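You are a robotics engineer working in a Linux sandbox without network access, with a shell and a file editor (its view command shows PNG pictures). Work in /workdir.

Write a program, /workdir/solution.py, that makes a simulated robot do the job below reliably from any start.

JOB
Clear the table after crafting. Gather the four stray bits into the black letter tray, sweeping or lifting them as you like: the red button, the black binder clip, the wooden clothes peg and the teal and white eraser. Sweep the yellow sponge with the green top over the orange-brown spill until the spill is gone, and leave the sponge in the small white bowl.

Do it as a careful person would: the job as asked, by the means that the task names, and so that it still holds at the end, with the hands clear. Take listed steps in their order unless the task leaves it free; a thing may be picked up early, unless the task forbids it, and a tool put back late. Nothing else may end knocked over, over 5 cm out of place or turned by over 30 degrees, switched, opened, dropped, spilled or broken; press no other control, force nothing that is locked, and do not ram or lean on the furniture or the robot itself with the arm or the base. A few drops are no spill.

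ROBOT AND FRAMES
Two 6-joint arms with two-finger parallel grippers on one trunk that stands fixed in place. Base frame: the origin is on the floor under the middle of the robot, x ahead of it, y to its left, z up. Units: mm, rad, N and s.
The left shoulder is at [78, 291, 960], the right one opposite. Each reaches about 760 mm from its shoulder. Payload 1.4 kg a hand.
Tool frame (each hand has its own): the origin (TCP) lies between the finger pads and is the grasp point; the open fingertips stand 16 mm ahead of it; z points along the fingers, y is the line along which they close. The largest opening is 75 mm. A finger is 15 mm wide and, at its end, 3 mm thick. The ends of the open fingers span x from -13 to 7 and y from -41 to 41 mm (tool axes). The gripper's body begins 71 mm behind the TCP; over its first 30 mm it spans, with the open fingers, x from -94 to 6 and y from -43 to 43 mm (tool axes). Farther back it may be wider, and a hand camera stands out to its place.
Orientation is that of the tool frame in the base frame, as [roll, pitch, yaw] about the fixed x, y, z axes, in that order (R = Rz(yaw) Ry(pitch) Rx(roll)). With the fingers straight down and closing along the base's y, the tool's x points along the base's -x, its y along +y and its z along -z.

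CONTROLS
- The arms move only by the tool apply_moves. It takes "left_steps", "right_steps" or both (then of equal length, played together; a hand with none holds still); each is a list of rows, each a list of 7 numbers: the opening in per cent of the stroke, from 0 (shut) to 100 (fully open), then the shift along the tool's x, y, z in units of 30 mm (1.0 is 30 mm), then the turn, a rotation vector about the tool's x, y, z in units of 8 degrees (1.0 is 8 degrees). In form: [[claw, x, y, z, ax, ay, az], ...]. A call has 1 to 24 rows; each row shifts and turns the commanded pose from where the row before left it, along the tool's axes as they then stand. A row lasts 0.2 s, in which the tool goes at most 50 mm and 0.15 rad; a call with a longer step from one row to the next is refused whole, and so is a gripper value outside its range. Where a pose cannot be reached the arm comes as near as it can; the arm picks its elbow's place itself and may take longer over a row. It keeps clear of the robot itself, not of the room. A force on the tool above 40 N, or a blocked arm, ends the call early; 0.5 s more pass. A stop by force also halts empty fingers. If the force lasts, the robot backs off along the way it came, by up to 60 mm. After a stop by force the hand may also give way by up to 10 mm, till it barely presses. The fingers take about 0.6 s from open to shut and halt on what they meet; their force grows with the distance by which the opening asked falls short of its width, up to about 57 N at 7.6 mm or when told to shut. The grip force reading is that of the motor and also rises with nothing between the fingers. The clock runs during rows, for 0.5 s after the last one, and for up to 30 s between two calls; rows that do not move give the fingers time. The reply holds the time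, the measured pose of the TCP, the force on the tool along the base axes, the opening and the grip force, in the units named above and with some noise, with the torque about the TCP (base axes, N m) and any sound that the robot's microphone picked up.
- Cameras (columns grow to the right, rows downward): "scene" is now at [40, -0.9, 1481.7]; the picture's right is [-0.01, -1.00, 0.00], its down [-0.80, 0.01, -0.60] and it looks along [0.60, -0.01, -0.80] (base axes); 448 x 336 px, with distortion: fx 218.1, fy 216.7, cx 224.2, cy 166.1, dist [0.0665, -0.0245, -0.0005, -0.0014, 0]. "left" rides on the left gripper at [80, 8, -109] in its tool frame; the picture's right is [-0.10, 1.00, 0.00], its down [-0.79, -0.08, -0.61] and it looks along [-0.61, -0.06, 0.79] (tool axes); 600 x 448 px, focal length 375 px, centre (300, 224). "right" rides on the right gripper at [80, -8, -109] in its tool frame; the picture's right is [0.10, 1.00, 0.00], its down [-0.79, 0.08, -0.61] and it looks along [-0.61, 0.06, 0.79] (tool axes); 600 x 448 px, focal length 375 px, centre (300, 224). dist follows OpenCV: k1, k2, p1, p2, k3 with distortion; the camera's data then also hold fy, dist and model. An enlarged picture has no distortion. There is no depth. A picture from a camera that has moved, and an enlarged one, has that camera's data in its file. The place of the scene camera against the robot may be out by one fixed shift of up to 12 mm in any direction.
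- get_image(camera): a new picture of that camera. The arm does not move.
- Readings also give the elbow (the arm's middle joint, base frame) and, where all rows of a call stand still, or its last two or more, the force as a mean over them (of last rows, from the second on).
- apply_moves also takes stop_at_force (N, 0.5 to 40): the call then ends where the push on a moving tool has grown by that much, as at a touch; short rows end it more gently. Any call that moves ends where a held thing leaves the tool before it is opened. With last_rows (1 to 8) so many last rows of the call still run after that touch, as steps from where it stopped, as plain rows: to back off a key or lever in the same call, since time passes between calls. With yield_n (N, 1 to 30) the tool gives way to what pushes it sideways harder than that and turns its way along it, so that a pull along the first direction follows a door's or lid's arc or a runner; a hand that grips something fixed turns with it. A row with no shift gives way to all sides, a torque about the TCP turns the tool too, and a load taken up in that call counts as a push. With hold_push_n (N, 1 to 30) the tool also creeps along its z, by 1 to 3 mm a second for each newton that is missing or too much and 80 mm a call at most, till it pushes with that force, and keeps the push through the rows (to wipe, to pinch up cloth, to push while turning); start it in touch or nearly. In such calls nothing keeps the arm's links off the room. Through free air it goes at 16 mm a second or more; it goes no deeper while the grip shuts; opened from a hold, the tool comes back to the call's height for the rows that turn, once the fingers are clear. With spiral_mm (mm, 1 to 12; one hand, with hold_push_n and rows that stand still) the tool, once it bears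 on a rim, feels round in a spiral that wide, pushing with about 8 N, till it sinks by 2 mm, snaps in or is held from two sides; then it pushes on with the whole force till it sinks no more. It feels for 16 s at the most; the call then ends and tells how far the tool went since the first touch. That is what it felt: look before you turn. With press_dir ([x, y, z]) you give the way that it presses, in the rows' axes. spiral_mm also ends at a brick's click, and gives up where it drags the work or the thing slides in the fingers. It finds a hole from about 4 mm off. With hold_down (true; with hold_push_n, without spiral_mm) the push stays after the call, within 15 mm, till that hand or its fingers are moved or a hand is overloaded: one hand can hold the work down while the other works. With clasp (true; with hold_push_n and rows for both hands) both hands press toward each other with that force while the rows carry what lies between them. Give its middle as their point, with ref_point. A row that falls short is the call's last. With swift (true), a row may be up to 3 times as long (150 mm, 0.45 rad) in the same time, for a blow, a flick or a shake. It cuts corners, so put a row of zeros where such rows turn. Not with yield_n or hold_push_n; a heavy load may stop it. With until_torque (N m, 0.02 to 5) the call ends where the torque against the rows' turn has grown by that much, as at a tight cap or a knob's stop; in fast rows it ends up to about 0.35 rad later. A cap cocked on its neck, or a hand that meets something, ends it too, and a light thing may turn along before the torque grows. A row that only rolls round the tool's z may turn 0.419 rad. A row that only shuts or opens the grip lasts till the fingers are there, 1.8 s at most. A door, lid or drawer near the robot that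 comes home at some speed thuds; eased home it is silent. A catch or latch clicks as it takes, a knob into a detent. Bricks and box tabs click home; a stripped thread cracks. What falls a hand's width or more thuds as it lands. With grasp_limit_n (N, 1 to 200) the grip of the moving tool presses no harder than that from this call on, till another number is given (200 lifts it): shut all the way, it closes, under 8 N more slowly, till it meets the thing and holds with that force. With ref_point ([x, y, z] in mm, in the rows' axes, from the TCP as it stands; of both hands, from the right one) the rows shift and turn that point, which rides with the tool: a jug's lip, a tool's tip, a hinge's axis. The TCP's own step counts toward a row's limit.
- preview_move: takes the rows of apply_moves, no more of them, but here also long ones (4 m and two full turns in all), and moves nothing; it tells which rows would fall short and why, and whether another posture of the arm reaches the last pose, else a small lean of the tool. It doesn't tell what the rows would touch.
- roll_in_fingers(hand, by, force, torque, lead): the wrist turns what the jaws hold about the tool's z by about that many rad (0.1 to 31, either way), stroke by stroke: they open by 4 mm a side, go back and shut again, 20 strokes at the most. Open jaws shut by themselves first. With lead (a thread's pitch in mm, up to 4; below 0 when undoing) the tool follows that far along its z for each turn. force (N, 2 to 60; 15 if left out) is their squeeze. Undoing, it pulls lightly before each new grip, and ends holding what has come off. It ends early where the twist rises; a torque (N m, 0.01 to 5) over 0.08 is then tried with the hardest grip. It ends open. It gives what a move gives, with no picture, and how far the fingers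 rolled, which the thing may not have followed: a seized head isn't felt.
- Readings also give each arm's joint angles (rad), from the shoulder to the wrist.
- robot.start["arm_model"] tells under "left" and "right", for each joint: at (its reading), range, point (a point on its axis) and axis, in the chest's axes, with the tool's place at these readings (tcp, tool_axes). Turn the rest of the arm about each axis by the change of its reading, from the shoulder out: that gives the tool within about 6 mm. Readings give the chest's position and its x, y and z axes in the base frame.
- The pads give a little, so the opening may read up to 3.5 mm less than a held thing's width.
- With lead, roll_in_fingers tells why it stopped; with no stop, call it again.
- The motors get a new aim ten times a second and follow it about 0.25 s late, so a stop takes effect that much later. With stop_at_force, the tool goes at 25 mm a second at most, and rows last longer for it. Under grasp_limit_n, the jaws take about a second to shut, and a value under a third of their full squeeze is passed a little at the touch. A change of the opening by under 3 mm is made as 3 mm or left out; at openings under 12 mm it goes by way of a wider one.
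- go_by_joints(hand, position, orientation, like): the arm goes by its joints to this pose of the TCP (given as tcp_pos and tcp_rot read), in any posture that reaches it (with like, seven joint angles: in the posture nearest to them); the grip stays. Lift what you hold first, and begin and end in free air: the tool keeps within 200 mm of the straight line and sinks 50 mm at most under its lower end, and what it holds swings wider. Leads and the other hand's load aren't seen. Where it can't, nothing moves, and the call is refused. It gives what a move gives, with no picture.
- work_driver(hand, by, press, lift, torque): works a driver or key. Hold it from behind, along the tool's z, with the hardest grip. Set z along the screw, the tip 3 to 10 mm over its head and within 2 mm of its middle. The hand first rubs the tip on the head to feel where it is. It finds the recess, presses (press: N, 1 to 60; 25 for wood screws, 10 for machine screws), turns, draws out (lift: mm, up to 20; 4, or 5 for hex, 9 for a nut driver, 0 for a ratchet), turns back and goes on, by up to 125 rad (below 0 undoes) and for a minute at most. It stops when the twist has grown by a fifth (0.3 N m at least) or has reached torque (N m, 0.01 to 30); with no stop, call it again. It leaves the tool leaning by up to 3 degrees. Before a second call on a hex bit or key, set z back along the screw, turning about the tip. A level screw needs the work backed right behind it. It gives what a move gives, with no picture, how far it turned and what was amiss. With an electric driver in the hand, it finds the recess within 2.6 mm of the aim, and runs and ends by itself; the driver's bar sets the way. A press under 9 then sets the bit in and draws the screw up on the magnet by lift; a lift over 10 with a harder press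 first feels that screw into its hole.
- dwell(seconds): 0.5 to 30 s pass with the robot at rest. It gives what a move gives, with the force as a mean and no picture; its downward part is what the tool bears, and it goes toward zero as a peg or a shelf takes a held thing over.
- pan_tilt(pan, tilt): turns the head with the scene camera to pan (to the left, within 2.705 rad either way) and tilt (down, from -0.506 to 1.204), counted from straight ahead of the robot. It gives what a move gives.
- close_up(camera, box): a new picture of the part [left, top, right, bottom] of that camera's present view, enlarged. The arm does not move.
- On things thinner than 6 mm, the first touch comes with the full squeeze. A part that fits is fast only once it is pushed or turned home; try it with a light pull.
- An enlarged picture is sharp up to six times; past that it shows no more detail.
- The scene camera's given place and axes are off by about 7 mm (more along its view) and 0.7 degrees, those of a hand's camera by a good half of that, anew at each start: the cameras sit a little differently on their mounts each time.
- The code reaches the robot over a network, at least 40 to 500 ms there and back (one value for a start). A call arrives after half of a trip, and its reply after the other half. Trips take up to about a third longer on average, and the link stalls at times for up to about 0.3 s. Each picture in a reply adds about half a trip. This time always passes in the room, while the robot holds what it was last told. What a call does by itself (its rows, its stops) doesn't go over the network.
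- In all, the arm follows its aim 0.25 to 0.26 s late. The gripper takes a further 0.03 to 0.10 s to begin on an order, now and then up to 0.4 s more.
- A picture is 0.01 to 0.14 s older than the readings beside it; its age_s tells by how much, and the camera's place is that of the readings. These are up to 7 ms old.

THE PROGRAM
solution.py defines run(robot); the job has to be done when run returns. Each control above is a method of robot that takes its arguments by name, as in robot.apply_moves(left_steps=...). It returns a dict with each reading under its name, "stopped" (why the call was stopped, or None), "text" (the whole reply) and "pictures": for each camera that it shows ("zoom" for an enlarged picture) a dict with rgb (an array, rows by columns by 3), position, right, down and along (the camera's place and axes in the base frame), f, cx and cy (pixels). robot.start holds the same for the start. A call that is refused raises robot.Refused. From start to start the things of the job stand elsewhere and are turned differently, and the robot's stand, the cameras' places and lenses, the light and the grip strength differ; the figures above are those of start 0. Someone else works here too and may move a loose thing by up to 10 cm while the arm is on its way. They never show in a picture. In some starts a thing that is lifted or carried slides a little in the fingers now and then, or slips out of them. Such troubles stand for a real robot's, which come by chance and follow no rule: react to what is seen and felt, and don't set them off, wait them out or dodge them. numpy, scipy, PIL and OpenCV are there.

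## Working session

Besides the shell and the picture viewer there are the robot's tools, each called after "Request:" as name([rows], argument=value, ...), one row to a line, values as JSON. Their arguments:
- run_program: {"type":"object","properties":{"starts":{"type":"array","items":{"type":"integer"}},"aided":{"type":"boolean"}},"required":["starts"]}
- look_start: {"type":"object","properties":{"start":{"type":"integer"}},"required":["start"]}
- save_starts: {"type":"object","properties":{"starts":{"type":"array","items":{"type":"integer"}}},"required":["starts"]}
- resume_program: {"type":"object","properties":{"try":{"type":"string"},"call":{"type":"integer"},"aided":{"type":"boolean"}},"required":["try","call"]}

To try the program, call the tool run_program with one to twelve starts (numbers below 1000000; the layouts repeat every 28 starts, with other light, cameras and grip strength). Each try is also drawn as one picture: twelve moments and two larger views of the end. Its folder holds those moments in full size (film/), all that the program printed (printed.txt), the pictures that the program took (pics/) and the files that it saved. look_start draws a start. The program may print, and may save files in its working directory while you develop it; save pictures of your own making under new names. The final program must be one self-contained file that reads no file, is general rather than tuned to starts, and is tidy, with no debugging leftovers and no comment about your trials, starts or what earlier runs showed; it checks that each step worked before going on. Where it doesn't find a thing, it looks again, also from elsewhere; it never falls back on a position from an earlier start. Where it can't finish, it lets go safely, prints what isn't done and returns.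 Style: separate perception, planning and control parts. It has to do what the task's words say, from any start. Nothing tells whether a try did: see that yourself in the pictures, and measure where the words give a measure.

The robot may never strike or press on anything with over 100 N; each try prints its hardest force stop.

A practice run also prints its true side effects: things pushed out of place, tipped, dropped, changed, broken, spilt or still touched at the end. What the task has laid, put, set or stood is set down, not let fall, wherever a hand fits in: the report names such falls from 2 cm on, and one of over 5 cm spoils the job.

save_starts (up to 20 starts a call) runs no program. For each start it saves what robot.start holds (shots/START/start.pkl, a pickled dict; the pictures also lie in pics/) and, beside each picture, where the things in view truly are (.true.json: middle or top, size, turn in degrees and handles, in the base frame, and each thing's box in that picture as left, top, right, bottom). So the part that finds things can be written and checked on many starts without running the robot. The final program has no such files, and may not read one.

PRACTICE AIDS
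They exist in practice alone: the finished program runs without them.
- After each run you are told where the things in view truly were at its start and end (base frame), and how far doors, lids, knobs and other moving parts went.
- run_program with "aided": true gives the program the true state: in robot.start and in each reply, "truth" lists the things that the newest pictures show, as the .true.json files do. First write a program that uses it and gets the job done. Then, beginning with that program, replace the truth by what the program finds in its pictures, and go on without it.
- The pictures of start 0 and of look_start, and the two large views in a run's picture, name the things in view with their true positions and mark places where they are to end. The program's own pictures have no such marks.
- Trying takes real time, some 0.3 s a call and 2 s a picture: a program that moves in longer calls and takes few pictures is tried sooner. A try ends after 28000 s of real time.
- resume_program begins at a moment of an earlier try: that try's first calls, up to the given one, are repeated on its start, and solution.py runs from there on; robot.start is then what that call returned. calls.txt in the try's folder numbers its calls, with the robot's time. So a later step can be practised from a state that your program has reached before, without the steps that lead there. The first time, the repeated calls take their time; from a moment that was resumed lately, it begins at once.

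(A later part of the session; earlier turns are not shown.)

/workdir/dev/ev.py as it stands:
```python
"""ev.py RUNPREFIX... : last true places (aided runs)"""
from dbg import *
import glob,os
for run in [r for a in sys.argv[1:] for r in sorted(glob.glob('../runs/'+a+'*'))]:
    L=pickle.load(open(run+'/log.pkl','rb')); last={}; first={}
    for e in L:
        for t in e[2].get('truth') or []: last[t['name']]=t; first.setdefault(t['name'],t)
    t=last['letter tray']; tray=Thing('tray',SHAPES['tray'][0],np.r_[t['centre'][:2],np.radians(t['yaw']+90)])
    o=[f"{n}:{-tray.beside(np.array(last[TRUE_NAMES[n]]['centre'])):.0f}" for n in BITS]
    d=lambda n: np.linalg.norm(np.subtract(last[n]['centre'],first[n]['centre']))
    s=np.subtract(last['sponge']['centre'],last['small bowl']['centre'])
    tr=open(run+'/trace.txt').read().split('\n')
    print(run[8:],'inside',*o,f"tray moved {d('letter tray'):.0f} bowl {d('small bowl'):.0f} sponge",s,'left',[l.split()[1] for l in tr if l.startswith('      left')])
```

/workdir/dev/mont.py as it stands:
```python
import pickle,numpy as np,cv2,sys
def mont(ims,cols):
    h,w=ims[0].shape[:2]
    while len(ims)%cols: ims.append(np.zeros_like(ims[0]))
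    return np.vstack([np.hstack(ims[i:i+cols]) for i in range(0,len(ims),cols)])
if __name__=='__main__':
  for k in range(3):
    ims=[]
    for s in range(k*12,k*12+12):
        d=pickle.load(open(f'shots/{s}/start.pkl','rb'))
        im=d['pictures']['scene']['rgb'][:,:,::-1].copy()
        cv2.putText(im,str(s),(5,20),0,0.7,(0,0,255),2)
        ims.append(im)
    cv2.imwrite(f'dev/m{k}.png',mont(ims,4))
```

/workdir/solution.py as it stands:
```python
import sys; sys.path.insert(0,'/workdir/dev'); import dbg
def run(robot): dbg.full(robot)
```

Request:
run_program(starts=[322,323,324,325,326,327,328,329,330,331,332,333], aided=true)

```text
start 322: the program ran to its end; ended at 519 s after 300 calls; force stops 0; side effects: none; picture: runs/050_start322/film.png
truly, at the start (base frame, mm): button middle [426.0, 199.0, 762.0], turned 35.0 degrees; letter tray middle [440.0, 0.0, 792.0], turned -90.0 degrees; binder clip middle [329.0, 147.0, 772.0], turned -154.0 degrees; clothes peg middle [519.0, 331.0, 765.0], turned 42.0 degrees; eraser middle [384.0, 285.0, 766.0], turned -6.0 degrees; sponge middle [341.0, -324.0, 776.0]; small bowl middle [528.0, -375.0, 783.0], turned 76.0 degrees; binder clip jaw middle [329.0, 135.0, 772.0], turned to -0.0 degrees (shut 0.0, open 40.0); clothes peg jaw middle [517.0, 340.0, 765.0], turned to -0.0 degrees (shut 0.0, open 22.0)
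truly, at the end (base frame, mm): letter tray middle [440.0, 1.0, 792.0], turned -90.0 degrees; clothes peg middle [371.0, 38.0, 769.0], turned -63.0 degrees; eraser middle [493.0, 41.0, 770.0], turned -111.0 degrees; sponge middle [531.0, -383.0, 809.0]; small bowl middle [528.0, -375.0, 783.0], turned 76.0 degrees
truly, parts that move: binder clip jaw turns from 0 (shut) to 40 (open) degrees: -0 at the start, -0 to 8.3 on the way, -0 at the end; clothes peg jaw turns from 0 (shut) to 22 (open) degrees: -0 at the start, -0 to -0 on the way, -0 at the end; glue gun switch slides from 0 (shut) to 8 (open) mm: 0 at the start, 0 to 0 on the way, 0 at the end; loaded glue stick slides from 0 (shut) to 50 (open) mm: 0 at the start, 0 to 0 on the way, 0 at the end; glue gun trigger slides from 0 (shut) to 12 (open) mm: -0 at the start, -0 to -0 on the way, -0 at the end

start 323: the program ran to its end; ended at 491 s after 302 calls; force stops 0; side effects: none; picture: runs/050_start323/film.png
truly, at the start (base frame, mm): button middle [382.0, 183.0, 762.0], turned -101.0 degrees; letter tray middle [466.0, 23.0, 792.0], turned 97.0 degrees; binder clip middle [504.0, 198.0, 772.0], turned 73.0 degrees; clothes peg middle [557.0, 309.0, 765.0], turned -44.0 degrees; eraser middle [477.0, 281.0, 766.0], turned 24.0 degrees; sponge middle [438.0, -433.0, 776.0]; small bowl middle [582.0, -237.0, 783.0], turned -70.0 degrees; clothes peg jaw middle [566.0, 312.0, 765.0], turned to -0.0 degrees (shut 0.0, open 22.0); binder clip jaw middle [496.0, 206.0, 772.0], turned to -0.0 degrees (shut 0.0, open 40.0)
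truly, at the end (base frame, mm): button middle [436.0, 37.0, 766.0], turned -175.0 degrees; letter tray middle [496.0, -23.0, 792.0], turned 96.0 degrees; clothes peg middle [476.0, -4.0, 769.0], turned -13.0 degrees; eraser middle [394.0, 35.0, 770.0], turned -52.0 degrees; sponge middle [588.0, -232.0, 809.0]; small bowl middle [582.0, -237.0, 783.0], turned -70.0 degrees
truly, parts that move: clothes peg jaw turns from 0 (shut) to 22 (open) degrees: -0 at the start, -0 to -0 on the way, -0 at the end; binder clip jaw turns from 0 (shut) to 40 (open) degrees: -0 at the start, -0 to 8.5 on the way, -0 at the end; glue gun switch slides from 0 (shut) to 8 (open) mm: 0 at the start, 0 to 0 on the way, 0 at the end; glue gun trigger slides from 0 (shut) to 12 (open) mm: -0 at the start, -0 to -0 on the way, -0 at the end; loaded glue stick slides from 0 (shut) to 50 (open) mm: 0 at the start, 0 to 0 on the way, 0 at the end

start 324: the program ran to its end; ended at 526 s after 310 calls; force stops 0; side effects: none; picture: runs/050_start324/film.png
truly, at the start (base frame, mm): button middle [359.0, 156.0, 762.0], turned -7.0 degrees; letter tray middle [455.0, 2.0, 792.0], turned -100.0 degrees; binder clip middle [432.0, 254.0, 772.0], turned -108.0 degrees; clothes peg middle [489.0, 318.0, 765.0], turned 158.0 degrees; eraser middle [382.0, 400.0, 766.0], turned 50.0 degrees; sponge middle [341.0, -433.0, 776.0]; small bowl middle [523.0, -366.0, 783.0], turned -164.0 degrees; binder clip jaw middle [440.0, 246.0, 772.0], turned to -0.0 degrees (shut 0.0, open 40.0); clothes peg jaw middle [481.0, 312.0, 765.0], turned to -0.0 degrees (shut 0.0, open 22.0)
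truly, at the end (base frame, mm): letter tray middle [455.0, 2.0, 792.0], turned -100.0 degrees; clothes peg middle [376.0, -24.0, 769.0], turned -126.0 degrees; eraser middle [371.0, 59.0, 770.0], turned -85.0 degrees; sponge middle [528.0, -357.0, 809.0]; small bowl middle [523.0, -366.0, 783.0], turned -164.0 degrees
truly, parts that move: binder clip jaw turns from 0 (shut) to 40 (open) degrees: -0 at the start, -0 to 9.1 on the way, -0 at the end; clothes peg jaw turns from 0 (shut) to 22 (open) degrees: -0 at the start, -0 to -0 on the way, -0 at the end; glue gun switch slides from 0 (shut) to 8 (open) mm: 0 at the start, 0 to 0 on the way, 0 at the end; loaded glue stick slides from 0 (shut) to 50 (open) mm: 0 at the start, 0 to 0 on the way, 0 at the end; glue gun trigger slides from 0 (shut) to 12 (open) mm: -0 at the start, -0 to -0 on the way, -0 at the end

start 325: the program ran to its end; ended at 615 s after 346 calls; force stops 0; side effects: none; picture: runs/050_start325/film.png
truly, at the start (base frame, mm): button middle [419.0, 187.0, 762.0], turned 11.0 degrees; letter tray middle [516.0, 38.0, 792.0], turned 84.0 degrees; binder clip middle [430.0, 297.0, 772.0], turned 170.0 degrees; clothes peg middle [567.0, 240.0, 765.0], turned 88.0 degrees; eraser middle [467.0, 347.0, 766.0], turned -174.0 degrees; sponge middle [455.0, -342.0, 776.0]; small bowl middle [580.0, -231.0, 783.0], turned -6.0 degrees; binder clip jaw middle [422.0, 288.0, 772.0], turned to -0.0 degrees (shut 0.0, open 40.0); clothes peg jaw middle [559.0, 245.0, 765.0], turned to -0.0 degrees (shut 0.0, open 22.0)
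truly, at the end (base frame, mm): letter tray middle [516.0, 38.0, 792.0], turned 84.0 degrees; clothes peg middle [532.0, 81.0, 769.0], turned -137.0 degrees; eraser middle [423.0, 10.0, 770.0], turned 172.0 degrees; sponge middle [580.0, -159.0, 809.0]; small bowl middle [573.0, -164.0, 783.0], turned -4.0 degrees
truly, parts that move: binder clip jaw turns from 0 (shut) to 40 (open) degrees: -0 at the start, -0 to 11.7 on the way, -0 at the end; clothes peg jaw turns from 0 (shut) to 22 (open) degrees: -0 at the start, -0 to -0 on the way, -0 at the end; glue gun switch slides from 0 (shut) to 8 (open) mm: 0 at the start, 0 to 0 on the way, 0 at the end; glue gun trigger slides from 0 (shut) to 12 (open) mm: -0 at the start, -0 to -0 on the way, -0 at the end; loaded glue stick slides from 0 (shut) to 50 (open) mm: 0 at the start, 0 to 0 on the way, 0 at the end
[71] Setback: the bowl has been moved.

start 326: the program ran to its end; ended at 524 s after 312 calls; force stops 0; side effects: none; picture: runs/050_start326/film.png
truly, at the start (base frame, mm): button middle [315.0, 241.0, 762.0], turned -107.0 degrees; letter tray middle [440.0, 50.0, 792.0], turned -90.0 degrees; binder clip middle [494.0, 204.0, 772.0], turned -16.0 degrees; clothes peg middle [525.0, 271.0, 765.0], turned 48.0 degrees; eraser middle [372.0, 289.0, 766.0], turned -47.0 degrees; sponge middle [328.0, -346.0, 776.0]; small bowl middle [495.0, -385.0, 783.0], turned -169.0 degrees; clothes peg jaw middle [522.0, 280.0, 765.0], turned to -0.0 degrees (shut 0.0, open 22.0); binder clip jaw middle [502.0, 212.0, 772.0], turned to -0.0 degrees (shut 0.0, open 40.0)
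truly, at the end (base frame, mm): letter tray middle [440.0, 51.0, 792.0], turned -90.0 degrees; clothes peg middle [384.0, 1.0, 769.0], turned 63.0 degrees; eraser middle [492.0, 89.0, 770.0], turned -108.0 degrees; sponge middle [502.0, -390.0, 809.0]; small bowl middle [495.0, -385.0, 783.0], turned -169.0 degrees
truly, parts that move: clothes peg jaw turns from 0 (shut) to 22 (open) degrees: -0 at the start, -0 to -0 on the way, -0 at the end; binder clip jaw turns from 0 (shut) to 40 (open) degrees: -0 at the start, -0 to 7.7 on the way, -0 at the end; glue gun switch slides from 0 (shut) to 8 (open) mm: 0 at the start, 0 to 0 on the way, 0 at the end; loaded glue stick slides from 0 (shut) to 50 (open) mm: 0 at the start, 0 to 0 on the way, 0 at the end; glue gun trigger slides from 0 (shut) to 12 (open) mm: -0 at the start, -0 to -0 on the way, -0 at the end

start 327: the program ran to its end; ended at 541 s after 318 calls; force stops 0; side effects: none; picture: runs/050_start327/film.png
truly, at the start (base frame, mm): button middle [442.0, 293.0, 762.0], turned -107.0 degrees; letter tray middle [484.0, 1.0, 792.0], turned 97.0 degrees; binder clip middle [569.0, 275.0, 772.0], turned -123.0 degrees; clothes peg middle [515.0, 271.0, 765.0], turned -127.0 degrees; eraser middle [437.0, 358.0, 766.0], turned -20.0 degrees; sponge middle [435.0, -387.0, 776.0]; small bowl middle [563.0, -419.0, 783.0], turned -82.0 degrees; clothes peg jaw middle [519.0, 263.0, 765.0], turned to -0.0 degrees (shut 0.0, open 22.0)
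truly, at the end (base frame, mm): letter tray middle [484.0, 1.0, 792.0], turned 97.0 degrees; clothes peg middle [401.0, -25.0, 769.0], turned -126.0 degrees; eraser middle [382.0, 28.0, 770.0], turned -5.0 degrees; sponge middle [572.0, -417.0, 809.0]; small bowl middle [563.0, -419.0, 783.0], turned -82.0 degrees
truly, parts that move: clothes peg jaw turns from 0 (shut) to 22 (open) degrees: -0 at the start, -0 to -0 on the way, -0 at the end; binder clip jaw turns from 0 (shut) to 40 (open) degrees: -0 at the start, -0 to 14 on the way, -0 at the end; glue gun switch slides from 0 (shut) to 8 (open) mm: 0 at the start, 0 to 0 on the way, 0 at the end; loaded glue stick slides from 0 (shut) to 50 (open) mm: 0 at the start, 0 to 0 on the way, 0 at the end; glue gun trigger slides from 0 (shut) to 12 (open) mm: -0 at the start, -0 to -0 on the way, -0 at the end

start 328: the program ran to its end; ended at 559 s after 320 calls; force stops 0; side effects: none; picture: runs/050_start328/film.png
truly, at the start (base frame, mm): button middle [443.0, 306.0, 762.0], turned 60.0 degrees; letter tray middle [490.0, 0.0, 792.0], turned -90.0 degrees; binder clip middle [548.0, 267.0, 772.0], turned 86.0 degrees; clothes peg middle [489.0, 284.0, 765.0], turned 75.0 degrees; eraser middle [454.0, 149.0, 766.0], turned -24.0 degrees; sponge middle [425.0, -417.0, 776.0]; small bowl middle [561.0, -375.0, 783.0], turned 169.0 degrees; clothes peg jaw middle [482.0, 290.0, 765.0], turned to -0.0 degrees (shut 0.0, open 22.0); binder clip jaw middle [538.0, 274.0, 772.0], turned to -0.0 degrees (shut 0.0, open 40.0)
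truly, at the end (base frame, mm): button middle [484.0, 11.0, 766.0], turned 162.0 degrees; letter tray middle [490.0, -1.0, 792.0], turned -90.0 degrees; binder clip middle [405.0, 18.0, 776.0], turned 158.0 degrees; clothes peg middle [437.0, -41.0, 769.0], turned 43.0 degrees; eraser middle [549.0, -32.0, 770.0], turned 16.0 degrees; sponge middle [568.0, -378.0, 809.0]; small bowl middle [561.0, -375.0, 783.0], turned 169.0 degrees
truly, parts that move: clothes peg jaw turns from 0 (shut) to 22 (open) degrees: -0 at the start, -0 to -0 on the way, -0 at the end; binder clip jaw turns from 0 (shut) to 40 (open) degrees: -0 at the start, -0 to 10.7 on the way, -0 at the end; glue gun switch slides from 0 (shut) to 8 (open) mm: 0 at the start, 0 to 0 on the way, 0 at the end; loaded glue stick slides from 0 (shut) to 50 (open) mm: 0 at the start, 0 to 0 on the way, 0 at the end; glue gun trigger slides from 0 (shut) to 12 (open) mm: -0 at the start, -0 to -0 on the way, -0 at the end

start 329: the program ran to its end; ended at 637 s after 317 calls; force stops 0; side effects: none; picture: runs/050_start329/film.png
truly, at the start (base frame, mm): button middle [446.0, 195.0, 762.0], turned 56.0 degrees; letter tray middle [478.0, -46.0, 792.0], turned 85.0 degrees; binder clip middle [398.0, 261.0, 772.0], turned -89.0 degrees; clothes peg middle [401.0, 157.0, 765.0], turned 5.0 degrees; eraser middle [325.0, 198.0, 766.0], turned -159.0 degrees; sponge middle [392.0, -431.0, 776.0]; small bowl middle [529.0, -347.0, 783.0], turned 14.0 degrees; binder clip jaw middle [409.0, 255.0, 772.0], turned to -0.0 degrees (shut 0.0, open 40.0); clothes peg jaw middle [405.0, 165.0, 765.0], turned to -0.0 degrees (shut 0.0, open 22.0)
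truly, at the end (base frame, mm): button middle [458.0, 11.0, 766.0], turned -77.0 degrees; letter tray middle [477.0, -47.0, 792.0], turned 85.0 degrees; clothes peg middle [397.0, 10.0, 769.0], turned -10.0 degrees; eraser middle [480.0, -23.0, 770.0], turned 19.0 degrees; sponge middle [537.0, -345.0, 809.0]; small bowl middle [529.0, -347.0, 783.0], turned 14.0 degrees
truly, parts that move: binder clip jaw turns from 0 (shut) to 40 (open) degrees: -0 at the start, -0 to 6.8 on the way, -0 at the end; clothes peg jaw turns from 0 (shut) to 22 (open) degrees: -0 at the start, -0 to -0 on the way, -0 at the end; glue gun switch slides from 0 (shut) to 8 (open) mm: 0 at the start, 0 to 0 on the way, 0 at the end; glue gun trigger slides from 0 (shut) to 12 (open) mm: -0 at the start, -0 to -0 on the way, -0 at the end; loaded glue stick slides from 0 (shut) to 50 (open) mm: 0 at the start, 0 to 0 on the way, 0 at the end

start 330: the program ran to its end; ended at 541 s after 306 calls; force stops 0; side effects: none; picture: runs/050_start330/film.png
truly, at the start (base frame, mm): button middle [514.0, 224.0, 762.0], turned -15.0 degrees; letter tray middle [490.0, 30.0, 792.0], turned -86.0 degrees; binder clip middle [477.0, 293.0, 772.0], turned -156.0 degrees; clothes peg middle [596.0, 197.0, 765.0], turned 174.0 degrees; eraser middle [385.0, 413.0, 766.0], turned 159.0 degrees; sponge middle [414.0, -432.0, 776.0]; small bowl middle [574.0, -226.0, 783.0], turned -101.0 degrees; binder clip jaw middle [475.0, 281.0, 772.0], turned to -0.0 degrees (shut 0.0, open 40.0)
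truly, at the end (base frame, mm): button middle [476.0, 90.0, 766.0], turned -164.0 degrees; letter tray middle [490.0, 30.0, 792.0], turned -86.0 degrees; clothes peg middle [516.0, 39.0, 769.0], turned 172.0 degrees; eraser middle [428.0, 90.0, 770.0], turned 83.0 degrees; sponge middle [583.0, -223.0, 809.0]; small bowl middle [574.0, -226.0, 783.0], turned -101.0 degrees
truly, parts that move: binder clip jaw turns from 0 (shut) to 40 (open) degrees: -0 at the start, -0 to 9.9 on the way, -0 at the end; clothes peg jaw turns from 0 (shut) to 22 (open) degrees: -0 at the start, -0 to -0 on the way, -0 at the end; glue gun switch slides from 0 (shut) to 8 (open) mm: 0 at the start, 0 to 0 on the way, 0 at the end; glue gun trigger slides from 0 (shut) to 12 (open) mm: -0 at the start, -0 to -0 on the way, -0 at the end; loaded glue stick slides from 0 (shut) to 50 (open) mm: 0 at the start, 0 to 0 on the way, 0 at the end

start 331: the program ran to its end; ended at 517 s after 305 calls; force stops 0; side effects: none; picture: runs/050_start331/film.png
truly, at the start (base frame, mm): button middle [505.0, 273.0, 762.0], turned -130.0 degrees; letter tray middle [502.0, 61.0, 792.0], turned 80.0 degrees; binder clip middle [553.0, 242.0, 772.0], turned 74.0 degrees; clothes peg middle [418.0, 268.0, 765.0], turned -109.0 degrees; eraser middle [352.0, 284.0, 766.0], turned -92.0 degrees; sponge middle [381.0, -270.0, 776.0]; small bowl middle [506.0, -393.0, 783.0], turned 169.0 degrees; clothes peg jaw middle [424.0, 261.0, 765.0], turned to -0.0 degrees (shut 0.0, open 22.0); binder clip jaw middle [545.0, 250.0, 772.0], turned to -0.0 degrees (shut 0.0, open 40.0)
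truly, at the end (base frame, mm): button middle [485.0, 46.0, 766.0], turned -160.0 degrees; letter tray middle [502.0, 61.0, 792.0], turned 80.0 degrees; binder clip middle [494.0, 98.0, 776.0], turned -73.0 degrees; clothes peg middle [424.0, 41.0, 769.0], turned -139.0 degrees; eraser middle [420.0, 117.0, 770.0], turned 163.0 degrees; sponge middle [504.0, -401.0, 809.0]; small bowl middle [506.0, -393.0, 783.0], turned 169.0 degrees
truly, parts that move: clothes peg jaw turns from 0 (shut) to 22 (open) degrees: -0 at the start, -0 to -0 on the way, -0 at the end; binder clip jaw turns from 0 (shut) to 40 (open) degrees: -0 at the start, -0 to 10.8 on the way, -0 at the end; glue gun switch slides from 0 (shut) to 8 (open) mm: 0 at the start, 0 to 0 on the way, 0 at the end; loaded glue stick slides from 0 (shut) to 50 (open) mm: 0 at the start, 0 to 0 on the way, 0 at the end; glue gun trigger slides from 0 (shut) to 12 (open) mm: -0 at the start, -0 to -0 on the way, -0 at the end

start 332: the program ran to its end; ended at 489 s after 303 calls; force stops 0; side effects: none; picture: runs/050_start332/film.png
truly, at the start (base frame, mm): button middle [511.0, 199.0, 762.0], turned 118.0 degrees; letter tray middle [490.0, -50.0, 792.0], turned -90.0 degrees; binder clip middle [488.0, 164.0, 772.0], turned 131.0 degrees; clothes peg middle [553.0, 98.0, 765.0], turned 154.0 degrees; eraser middle [399.0, 144.0, 766.0], turned -136.0 degrees; sponge middle [396.0, -512.0, 776.0]; small bowl middle [573.0, -285.0, 783.0], turned 89.0 degrees; binder clip jaw middle [476.0, 162.0, 772.0], turned to -0.0 degrees (shut 0.0, open 40.0); clothes peg jaw middle [545.0, 92.0, 765.0], turned to -0.0 degrees (shut 0.0, open 22.0)
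truly, at the end (base frame, mm): letter tray middle [490.0, -50.0, 792.0], turned -90.0 degrees; eraser middle [424.0, -46.0, 770.0], turned -167.0 degrees; sponge middle [579.0, -277.0, 809.0]; small bowl middle [573.0, -285.0, 783.0], turned 89.0 degrees
truly, parts that move: binder clip jaw turns from 0 (shut) to 40 (open) degrees: -0 at the start, -0 to 9.4 on the way, -0 at the end; clothes peg jaw turns from 0 (shut) to 22 (open) degrees: -0 at the start, -0 to -0 on the way, -0 at the end; glue gun switch slides from 0 (shut) to 8 (open) mm: 0 at the start, 0 to 0 on the way, 0 at the end; glue gun trigger slides from 0 (shut) to 12 (open) mm: -0 at the start, -0 to -0 on the way, -0 at the end; loaded glue stick slides from 0 (shut) to 50 (open) mm: 0 at the start, 0 to 0 on the way, 0 at the end

start 333: the program ran to its end; ended at 642 s after 306 calls; force stops 0; side effects: none; picture: runs/050_start333/film.png
truly, at the start (base frame, mm): button middle [390.0, 193.0, 762.0], turned 138.0 degrees; letter tray middle [495.0, 10.0, 792.0], turned 77.0 degrees; binder clip middle [437.0, 252.0, 772.0], turned -38.0 degrees; clothes peg middle [570.0, 302.0, 765.0], turned 8.0 degrees; eraser middle [370.0, 292.0, 766.0], turned -92.0 degrees; sponge middle [423.0, -356.0, 776.0]; small bowl middle [591.0, -398.0, 783.0], turned 91.0 degrees; binder clip jaw middle [448.0, 257.0, 772.0], turned to -0.0 degrees (shut 0.0, open 40.0); clothes peg jaw middle [573.0, 311.0, 765.0], turned to -0.0 degrees (shut 0.0, open 22.0)
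truly, at the end (base frame, mm): button middle [463.0, -4.0, 766.0], turned 169.0 degrees; letter tray middle [495.0, 10.0, 792.0], turned 77.0 degrees; clothes peg middle [519.0, 58.0, 769.0], turned -7.0 degrees; eraser middle [399.0, -7.0, 770.0], turned 27.0 degrees; sponge middle [600.0, -394.0, 809.0]; small bowl middle [591.0, -398.0, 783.0], turned 91.0 degrees
truly, parts that move: binder clip jaw turns from 0 (shut) to 40 (open) degrees: -0 at the start, -0 to 14.8 on the way, -0 at the end; clothes peg jaw turns from 0 (shut) to 22 (open) degrees: -0 at the start, -0 to -0 on the way, -0 at the end; glue gun switch slides from 0 (shut) to 8 (open) mm: 0 at the start, 0 to 0 on the way, 0 at the end; loaded glue stick slides from 0 (shut) to 50 (open) mm: 0 at the start, 0 to 0 on the way, 0 at the end; glue gun trigger slides from 0 (shut) to 12 (open) mm: -0 at the start, -0 to -0 on the way, -0 at the end
```

```bash
cd /workdir/dev; python3 ev.py 050; grep -A1 -E "survey|use_sponge|left " ../runs/050_start323/trace.txt | grep -vE "^--|open_to" | tail -14
```

```text
050_start322 inside button:69 clip:72 peg:73 eraser:70 tray moved 1 bowl 0 sponge [ 3. -8. 26.] left ['0']
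050_start323 inside button:44 clip:55 peg:89 eraser:42 tray moved 55 bowl 0 sponge [ 6.  5. 26.] left ['0']
050_start324 inside button:87 clip:61 peg:71 eraser:57 tray moved 0 bowl 0 sponge [ 5.  9. 26.] left ['0']
050_start325 inside button:73 clip:77 peg:66 eraser:60 tray moved 0 bowl 67 sponge [ 7.  5. 26.] left ['0']
050_start326 inside button:92 clip:55 peg:60 eraser:72 tray moved 1 bowl 0 sponge [ 7. -5. 26.] left ['0']
050_start327 inside button:71 clip:72 peg:64 eraser:52 tray moved 0 bowl 0 sponge [ 9.  2. 26.] left ['0']
050_start328 inside button:98 clip:65 peg:70 eraser:79 tray moved 1 bowl 0 sponge [ 7. -3. 26.] left ['0']
050_start329 inside button:54 clip:87 peg:60 eraser:86 tray moved 1 bowl 0 sponge [ 8.  2. 26.] left ['0']
050_start330 inside button:49 clip:72 peg:103 eraser:46 tray moved 0 bowl 0 sponge [ 9.  3. 26.] left ['0']
050_start331 inside button:92 clip:75 peg:77 eraser:60 tray moved 0 bowl 0 sponge [-2. -8. 26.] left ['0']
050_start332 inside button:46 clip:41 peg:67 eraser:84 tray moved 0 bowl 0 sponge [ 6.  8. 26.] left ['0']
050_start333 inside button:89 clip:71 peg:58 eraser:60 tray moved 0 bowl 0 sponge [ 9.  4. 26.] left ['0']
      {'tray': [501.0, -19.0], 'bowl': [591.0, -235.0], 'button': [383.0, 187.0], 'clip': [498.0, 202.0], 'peg': [562.0, 318.0], 'eraser': [477.0, 286.0], 'sponge': [447.0, -433.0]} in tray [] False
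[34] survey []
      {'tray': [501.0, -17.0], 'bowl': [591.0, -235.0], 'button': [383.0, 187.0], 'clip': [498.0, 202.0], 'peg': [562.0, 318.0], 'eraser': [477.0, 286.0], 'sponge': [447.0, -433.0]} in tray [] False
[64] survey []
      {'tray': [494.0, -18.0], 'bowl': [582.0, -233.0], 'button': [379.0, 187.0], 'clip': [493.0, 202.0], 'peg': [558.0, 317.0], 'eraser': [473.0, 285.0], 'sponge': [438.0, -429.0]} in tray [] False
[67] survey []
      {'tray': [494.0, -18.0], 'bowl': [582.0, -233.0], 'button': [379.0, 187.0], 'clip': [493.0, 202.0], 'peg': [557.0, 317.0], 'eraser': [473.0, 285.0], 'sponge': [438.0, -429.0]} in tray [] False
[194] survey []
      {'tray': [494.0, -18.0], 'bowl': [582.0, -233.0], 'sponge': [438.0, -429.0]} in tray ['button', 'clip', 'peg', 'eraser'] False
[197] use_sponge []
      left 0
[282] put_in_bowl []
[298] survey []
      {'tray': [494.0, -18.0], 'bowl': [582.0, -233.0], 'sponge': [581.0, -224.0]} in tray ['button', 'clip', 'peg', 'eraser'] True
```

```bash
cd /workdir/dev; sed -n '/^class Kinematics/,$p' p1_base.py | head -5 >/dev/null; sed -n '331,/^class Calibration/p' p2_see.py; awk 'length>120' sol.py | wc -l; python3 -m pyflakes sol.py 2>&1 | head; python3 - <<'E'
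import re,ast
s=open('/workdir/dev/sol.py').read(); t=ast.parse(s)
names=set()
for n in ast.walk(t):
    if isinstance(n,(ast.FunctionDef,ast.ClassDef)): names.add(n.name)
    if isinstance(n,ast.Name) and isinstance(n.ctx,ast.Store): names.add(n.id)
    if isinstance(n,ast.Attribute) and isinstance(n.ctx,ast.Store): names.add(n.attr)
    if isinstance(n,ast.alias): names.add(n.asname or n.name)
print([n for n in names if len(re.findall(r'\b'+re.escape(n)+r'\b',s))<2], s.count('\n'))
E
```

```text
    def sponge_in(self, bowl):
        """Whether most of the sponge is seen over the bowl's mouth, where it can only rest in the bowl."""
        patches = self.patches(self.classes["sponge"] & ~self.blind, 3.0, least=200)
        height = bowl.floor + bowl.shape.size[2] + 12.0
        return any(np.mean(bowl.beside(self.on_plane(patch, height)) < 3.0) > 0.7 for patch in patches)

    def remains(self, spill):
        """The points in and around a spill's place that are tinted or damp, or None if it is not in view."""
        low, high = spill.min(axis=0) - 30.0, spill.max(axis=0) + 30.0
        grid = np.stack(np.broadcast_arrays(np.arange(low[0], high[0], 2.0)[:, None],
                                            np.arange(low[1], high[1], 2.0), TABLE_Z), axis=-1)
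        covered = grown(self.blind | self.tray | ~self.table, 3)
        if self.sample(covered, spill).mean() > 0.03:
            return None
        colours = self.sample(self.relative, grid)
        seen = (~self.sample(covered, grid) & (colours.mean(axis=2) > 0.45)).astype(np.float32)
        tints = (colours[..., 0] - colours[..., 2]) / colours.mean(axis=2)
        tints = cv2.GaussianBlur(tints * seen, (0, 0), 1.5) / (cv2.GaussianBlur(seen, (0, 0), 1.5) + 1e-6)
        tinted = tints > np.percentile(tints[seen > 0], 40) + 0.04
        return grid[(seen > 0) & (tinted | self.damp(grid, spill))]

    def damp(self, grid, spill):
        """Which points of a grid lie in a spill's last traces: these have no colour, but are a little dark."""
        light = self.sample(cv2.GaussianBlur(self.light, (0, 0), 3.0), grid)
        wetted = self.sample(self.view.hull_mask(self.to_camera(spill), grow=6), grid)
        dark = wetted & (light < 0.978 * median_filter(light, 9))
        return dark & (dark.sum() >= 8)

    def find_spill(self, things):
        """The points of the largest brown puddle on the open table, or None. Unlike wood, it is evenly dim."""
        mask = self.classes["brown"] & self.table & ~self.blind & ~self.tray
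        for thing in things:
            mask &= ~self.view.hull_mask(self.to_camera(thing.to_base(thing.shape.body)), grow=3)
        puddles, border = [], grown(self.blind | ~self.table, 2)
        for patch in self.patches(mask, 3.0):
            points, pixels = self.on_plane(patch, TABLE_Z), (patch[:, 1], patch[:, 0])
            (_, sides, _) = cv2.minAreaRect(points[:, :2].astype(np.float32))
            whole = len(patch) > 0.7 * cv2.contourArea(cv2.convexHull(np.int32(patch))) and not border[pixels].any()
            even = np.median(self.light[pixels]) < 1.0 and self.light[pixels].std() < 0.09
            if whole and even and 25.0 < min(sides) and max(sides) < 140.0:
                puddles.append(points)
        return max(puddles, key=len, default=None)

    def front_edge(self):
        """x of the table's front edge: where the wooden floor gives way to the table."""
        across = np.arange(-450.0, 451.0, 15.0)
        ahead = np.arange(*WORK_AREA[0], 1.0)
        grid = np.stack(np.broadcast_arrays(ahead[:, None], across, TABLE_Z), axis=-1)
        bare = (np.abs(self.sample(self.relative, grid) - 1).max(axis=2) < 0.2).mean(axis=1)
        return ahead[np.argmax(bare > 0.6 * bare.max())]

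    def bare_spots(self):
        """Points of the table with nothing on it for the span of an open hand around them."""
        plain = (np.abs(self.relative - 1).max(axis=2) < 0.2) & self.table & ~self.blind
        ahead, across = (np.arange(*limits, 2.0) for limits in WORK_AREA)
        grid = np.stack(np.broadcast_arrays(ahead[:, None], across, TABLE_Z), axis=-1)
        return grid[::8, ::8][~grown(~self.sample(plain, grid), 28)[::8, ::8]]

    def fingertip(self, expected):
        """The pixel of a fingertip's apex near the expected one, if it stands out from the table."""
        half = round(0.075 * self.view.focal)
        left, top = np.round(expected).astype(int) - half
        window = self.light[max(top, 0):top + 2 * half, max(left, 0):left + 2 * half]
        if window.shape != (2 * half,) * 2:
            return None
        window = cv2.resize(window, None, fx=4, fy=4)
        background = window[:3 * half]
        dark = window < (np.median(background) + np.percentile(window, 10)) / 2
        count, labels = cv2.connectedComponents(dark.astype(np.uint8))
        if count < 2 or not dark[-1].any() or np.percentile(background, 30) < 0.6:
            return None
        rows, columns = np.nonzero(labels == np.bincount(labels[-1][dark[-1]]).argmax())
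        below = rows - rows.min()
        if rows.min() < 8 or np.ptp(columns[below < 1.2 * half]) > 3.0 * half:
            return None
        return np.array([columns[below < 0.25 * half].mean() + 0.5, rows.min()]) / 4 + (left - 0.5, top - 0.5)


@dataclass(eq=False)
class Landmark:
    """A thing that stayed in one place while it was seen from several sides."""
    thing: Thing
    sightings: list


class Calibration:
0
python3.13: No module named pyflakes
[] 1894
```

```bash
cd /workdir; cp dev/sol.py solution.py; cp dev/sol.py dev/final_v2.py; grep -nE "open\(|pickle|truth|import " solution.py; cat dev/final.py dev/resid.py | head -60
```

```text
11:from contextlib import suppress
12:from dataclasses import dataclass, replace
13:from functools import cached_property
14:from itertools import cycle, product
16:import cv2
17:import numpy as np
18:from scipy.ndimage import median_filter
19:from scipy.optimize import least_squares
20:from scipy.spatial.transform import Rotation
"""final.py RUNPREFIX [a:b]: the last survey of each run, seen from above, with the dark tones lifted"""
import sys,glob,json,cv2,numpy as np
from mont import mont
runs=sorted(glob.glob('../runs/'+sys.argv[1]+'*'))
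if len(sys.argv)>2: a,b=map(int,sys.argv[2].split(':')); runs=runs[a:b]
ims=[]
for run in runs:
    fs=sorted(glob.glob(run+'/pics/*_zoom.png'),key=lambda f:int(f.split('/')[-1].split('_')[0]))[-3:]
    g=np.stack(np.broadcast_arrays(np.arange(700,260,-1.4)[:,None],np.arange(420,-520,-1.4),763.),-1)
    out=np.zeros(g.shape[:2]+(3,),np.uint8)
    for f in fs:
        im=cv2.imread(f); c=json.load(open(f[:-3]+'json')); A=np.c_[c['right'],c['down'],c['along']]
        p=(g-c['position'])@A; uv=(c['f']*p[...,:2]/p[...,2:]+(c['cx'],c['cy'])-.5).astype(np.float32)
        ok=(uv>1).all(-1)&(uv<np.array(im.shape[1::-1])-2).all(-1)
        out[ok]=cv2.remap(im,uv[...,0],uv[...,1],cv2.INTER_LINEAR)[ok]
    out=(255*(out/255.)**0.62).astype(np.uint8)
    cv2.putText(out,run.split('/')[-1],(4,300),0,0.6,(0,0,255),2); ims.append(out)
cv2.imwrite('v.png',mont(ims,2))
"""resid.py RUNPREFIX...: the spill's place in the last survey of each run, with the contrast stretched"""
import sys,glob,json,cv2,numpy as np
from mont import mont
runs=[r for a in sys.argv[1:] for r in sorted(glob.glob('../runs/'+a+'*'))]
def ortho(fs,g):
    out=np.zeros(g.shape[:2]+(3,),np.float32)
    for f in fs:
        im=cv2.imread(f); c=json.load(open(f[:-3]+'json')); A=np.c_[c['right'],c['down'],c['along']]
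        p=(g-c['position'])@A; uv=(c['f']*p[...,:2]/p[...,2:]+(c['cx'],c['cy'])-.5).astype(np.float32)
        ok=(uv>1).all(-1)&(uv<np.array(im.shape[1::-1])-2).all(-1)
        out[ok]=cv2.remap(im,uv[...,0],uv[...,1],cv2.INTER_LINEAR)[ok]
    return out
ims=[]
for run in runs:
    fs=sorted(glob.glob(run+'/pics/*_zoom.png'),key=lambda f:int(f.split('/')[-1].split('_')[0]))
    g=np.stack(np.broadcast_arrays(np.arange(560,340,-1.)[:,None],np.arange(-80,-330,-1.),760.),-1)
    a=ortho(fs[:3],g); med=np.median(a.reshape(-1,3),0); r=a/med; t=(r[...,2]-r[...,0])/(r.mean(-1)+1e-3); L=r.mean(-1)
    m=((t>.4)&(L>.5)&(r[...,2]-r[...,1]>.12)).astype(np.uint8); n,lab,st,cen=cv2.connectedComponentsWithStats(m); k=1+np.argmax(st[1:,4])
    c=g[int(cen[k][1]),int(cen[k][0])]
    g=c+np.stack(np.broadcast_arrays(np.arange(55,-55,-1.)[:,None],np.arange(55,-55,-1.),0.),-1)
    row=[]; tints=[]
    for part in (fs[:3],fs[-3:]):
        a=ortho(part,g); 
        if not row: med=np.median(a[:10].reshape(-1,3),0)
        r=a/med; tints.append(((r[...,2]-r[...,0])/(r.mean(-1)+1e-3),r.mean(-1))); row.append(np.clip(128+(r-1)*(128 if not row else 900),0,255).astype(np.uint8))
    sp=tints[0][0]>.3; t=cv2.GaussianBlur(tints[1][0]-np.median(tints[1][0]),(0,0),1.); 
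    print(run[8:],'area',sp.sum(),'tint0 %.2f'%tints[0][0][sp].mean(),'left mean %.4f max %.3f'%(t[sp].mean(),t[sp].max()))
    im=np.concatenate(row,1); cv2.putText(im,run[-3:],(2,12),0,.4,(0,0,255),1); ims.append(im)
cv2.imwrite('v.png',mont(ims,6))
```

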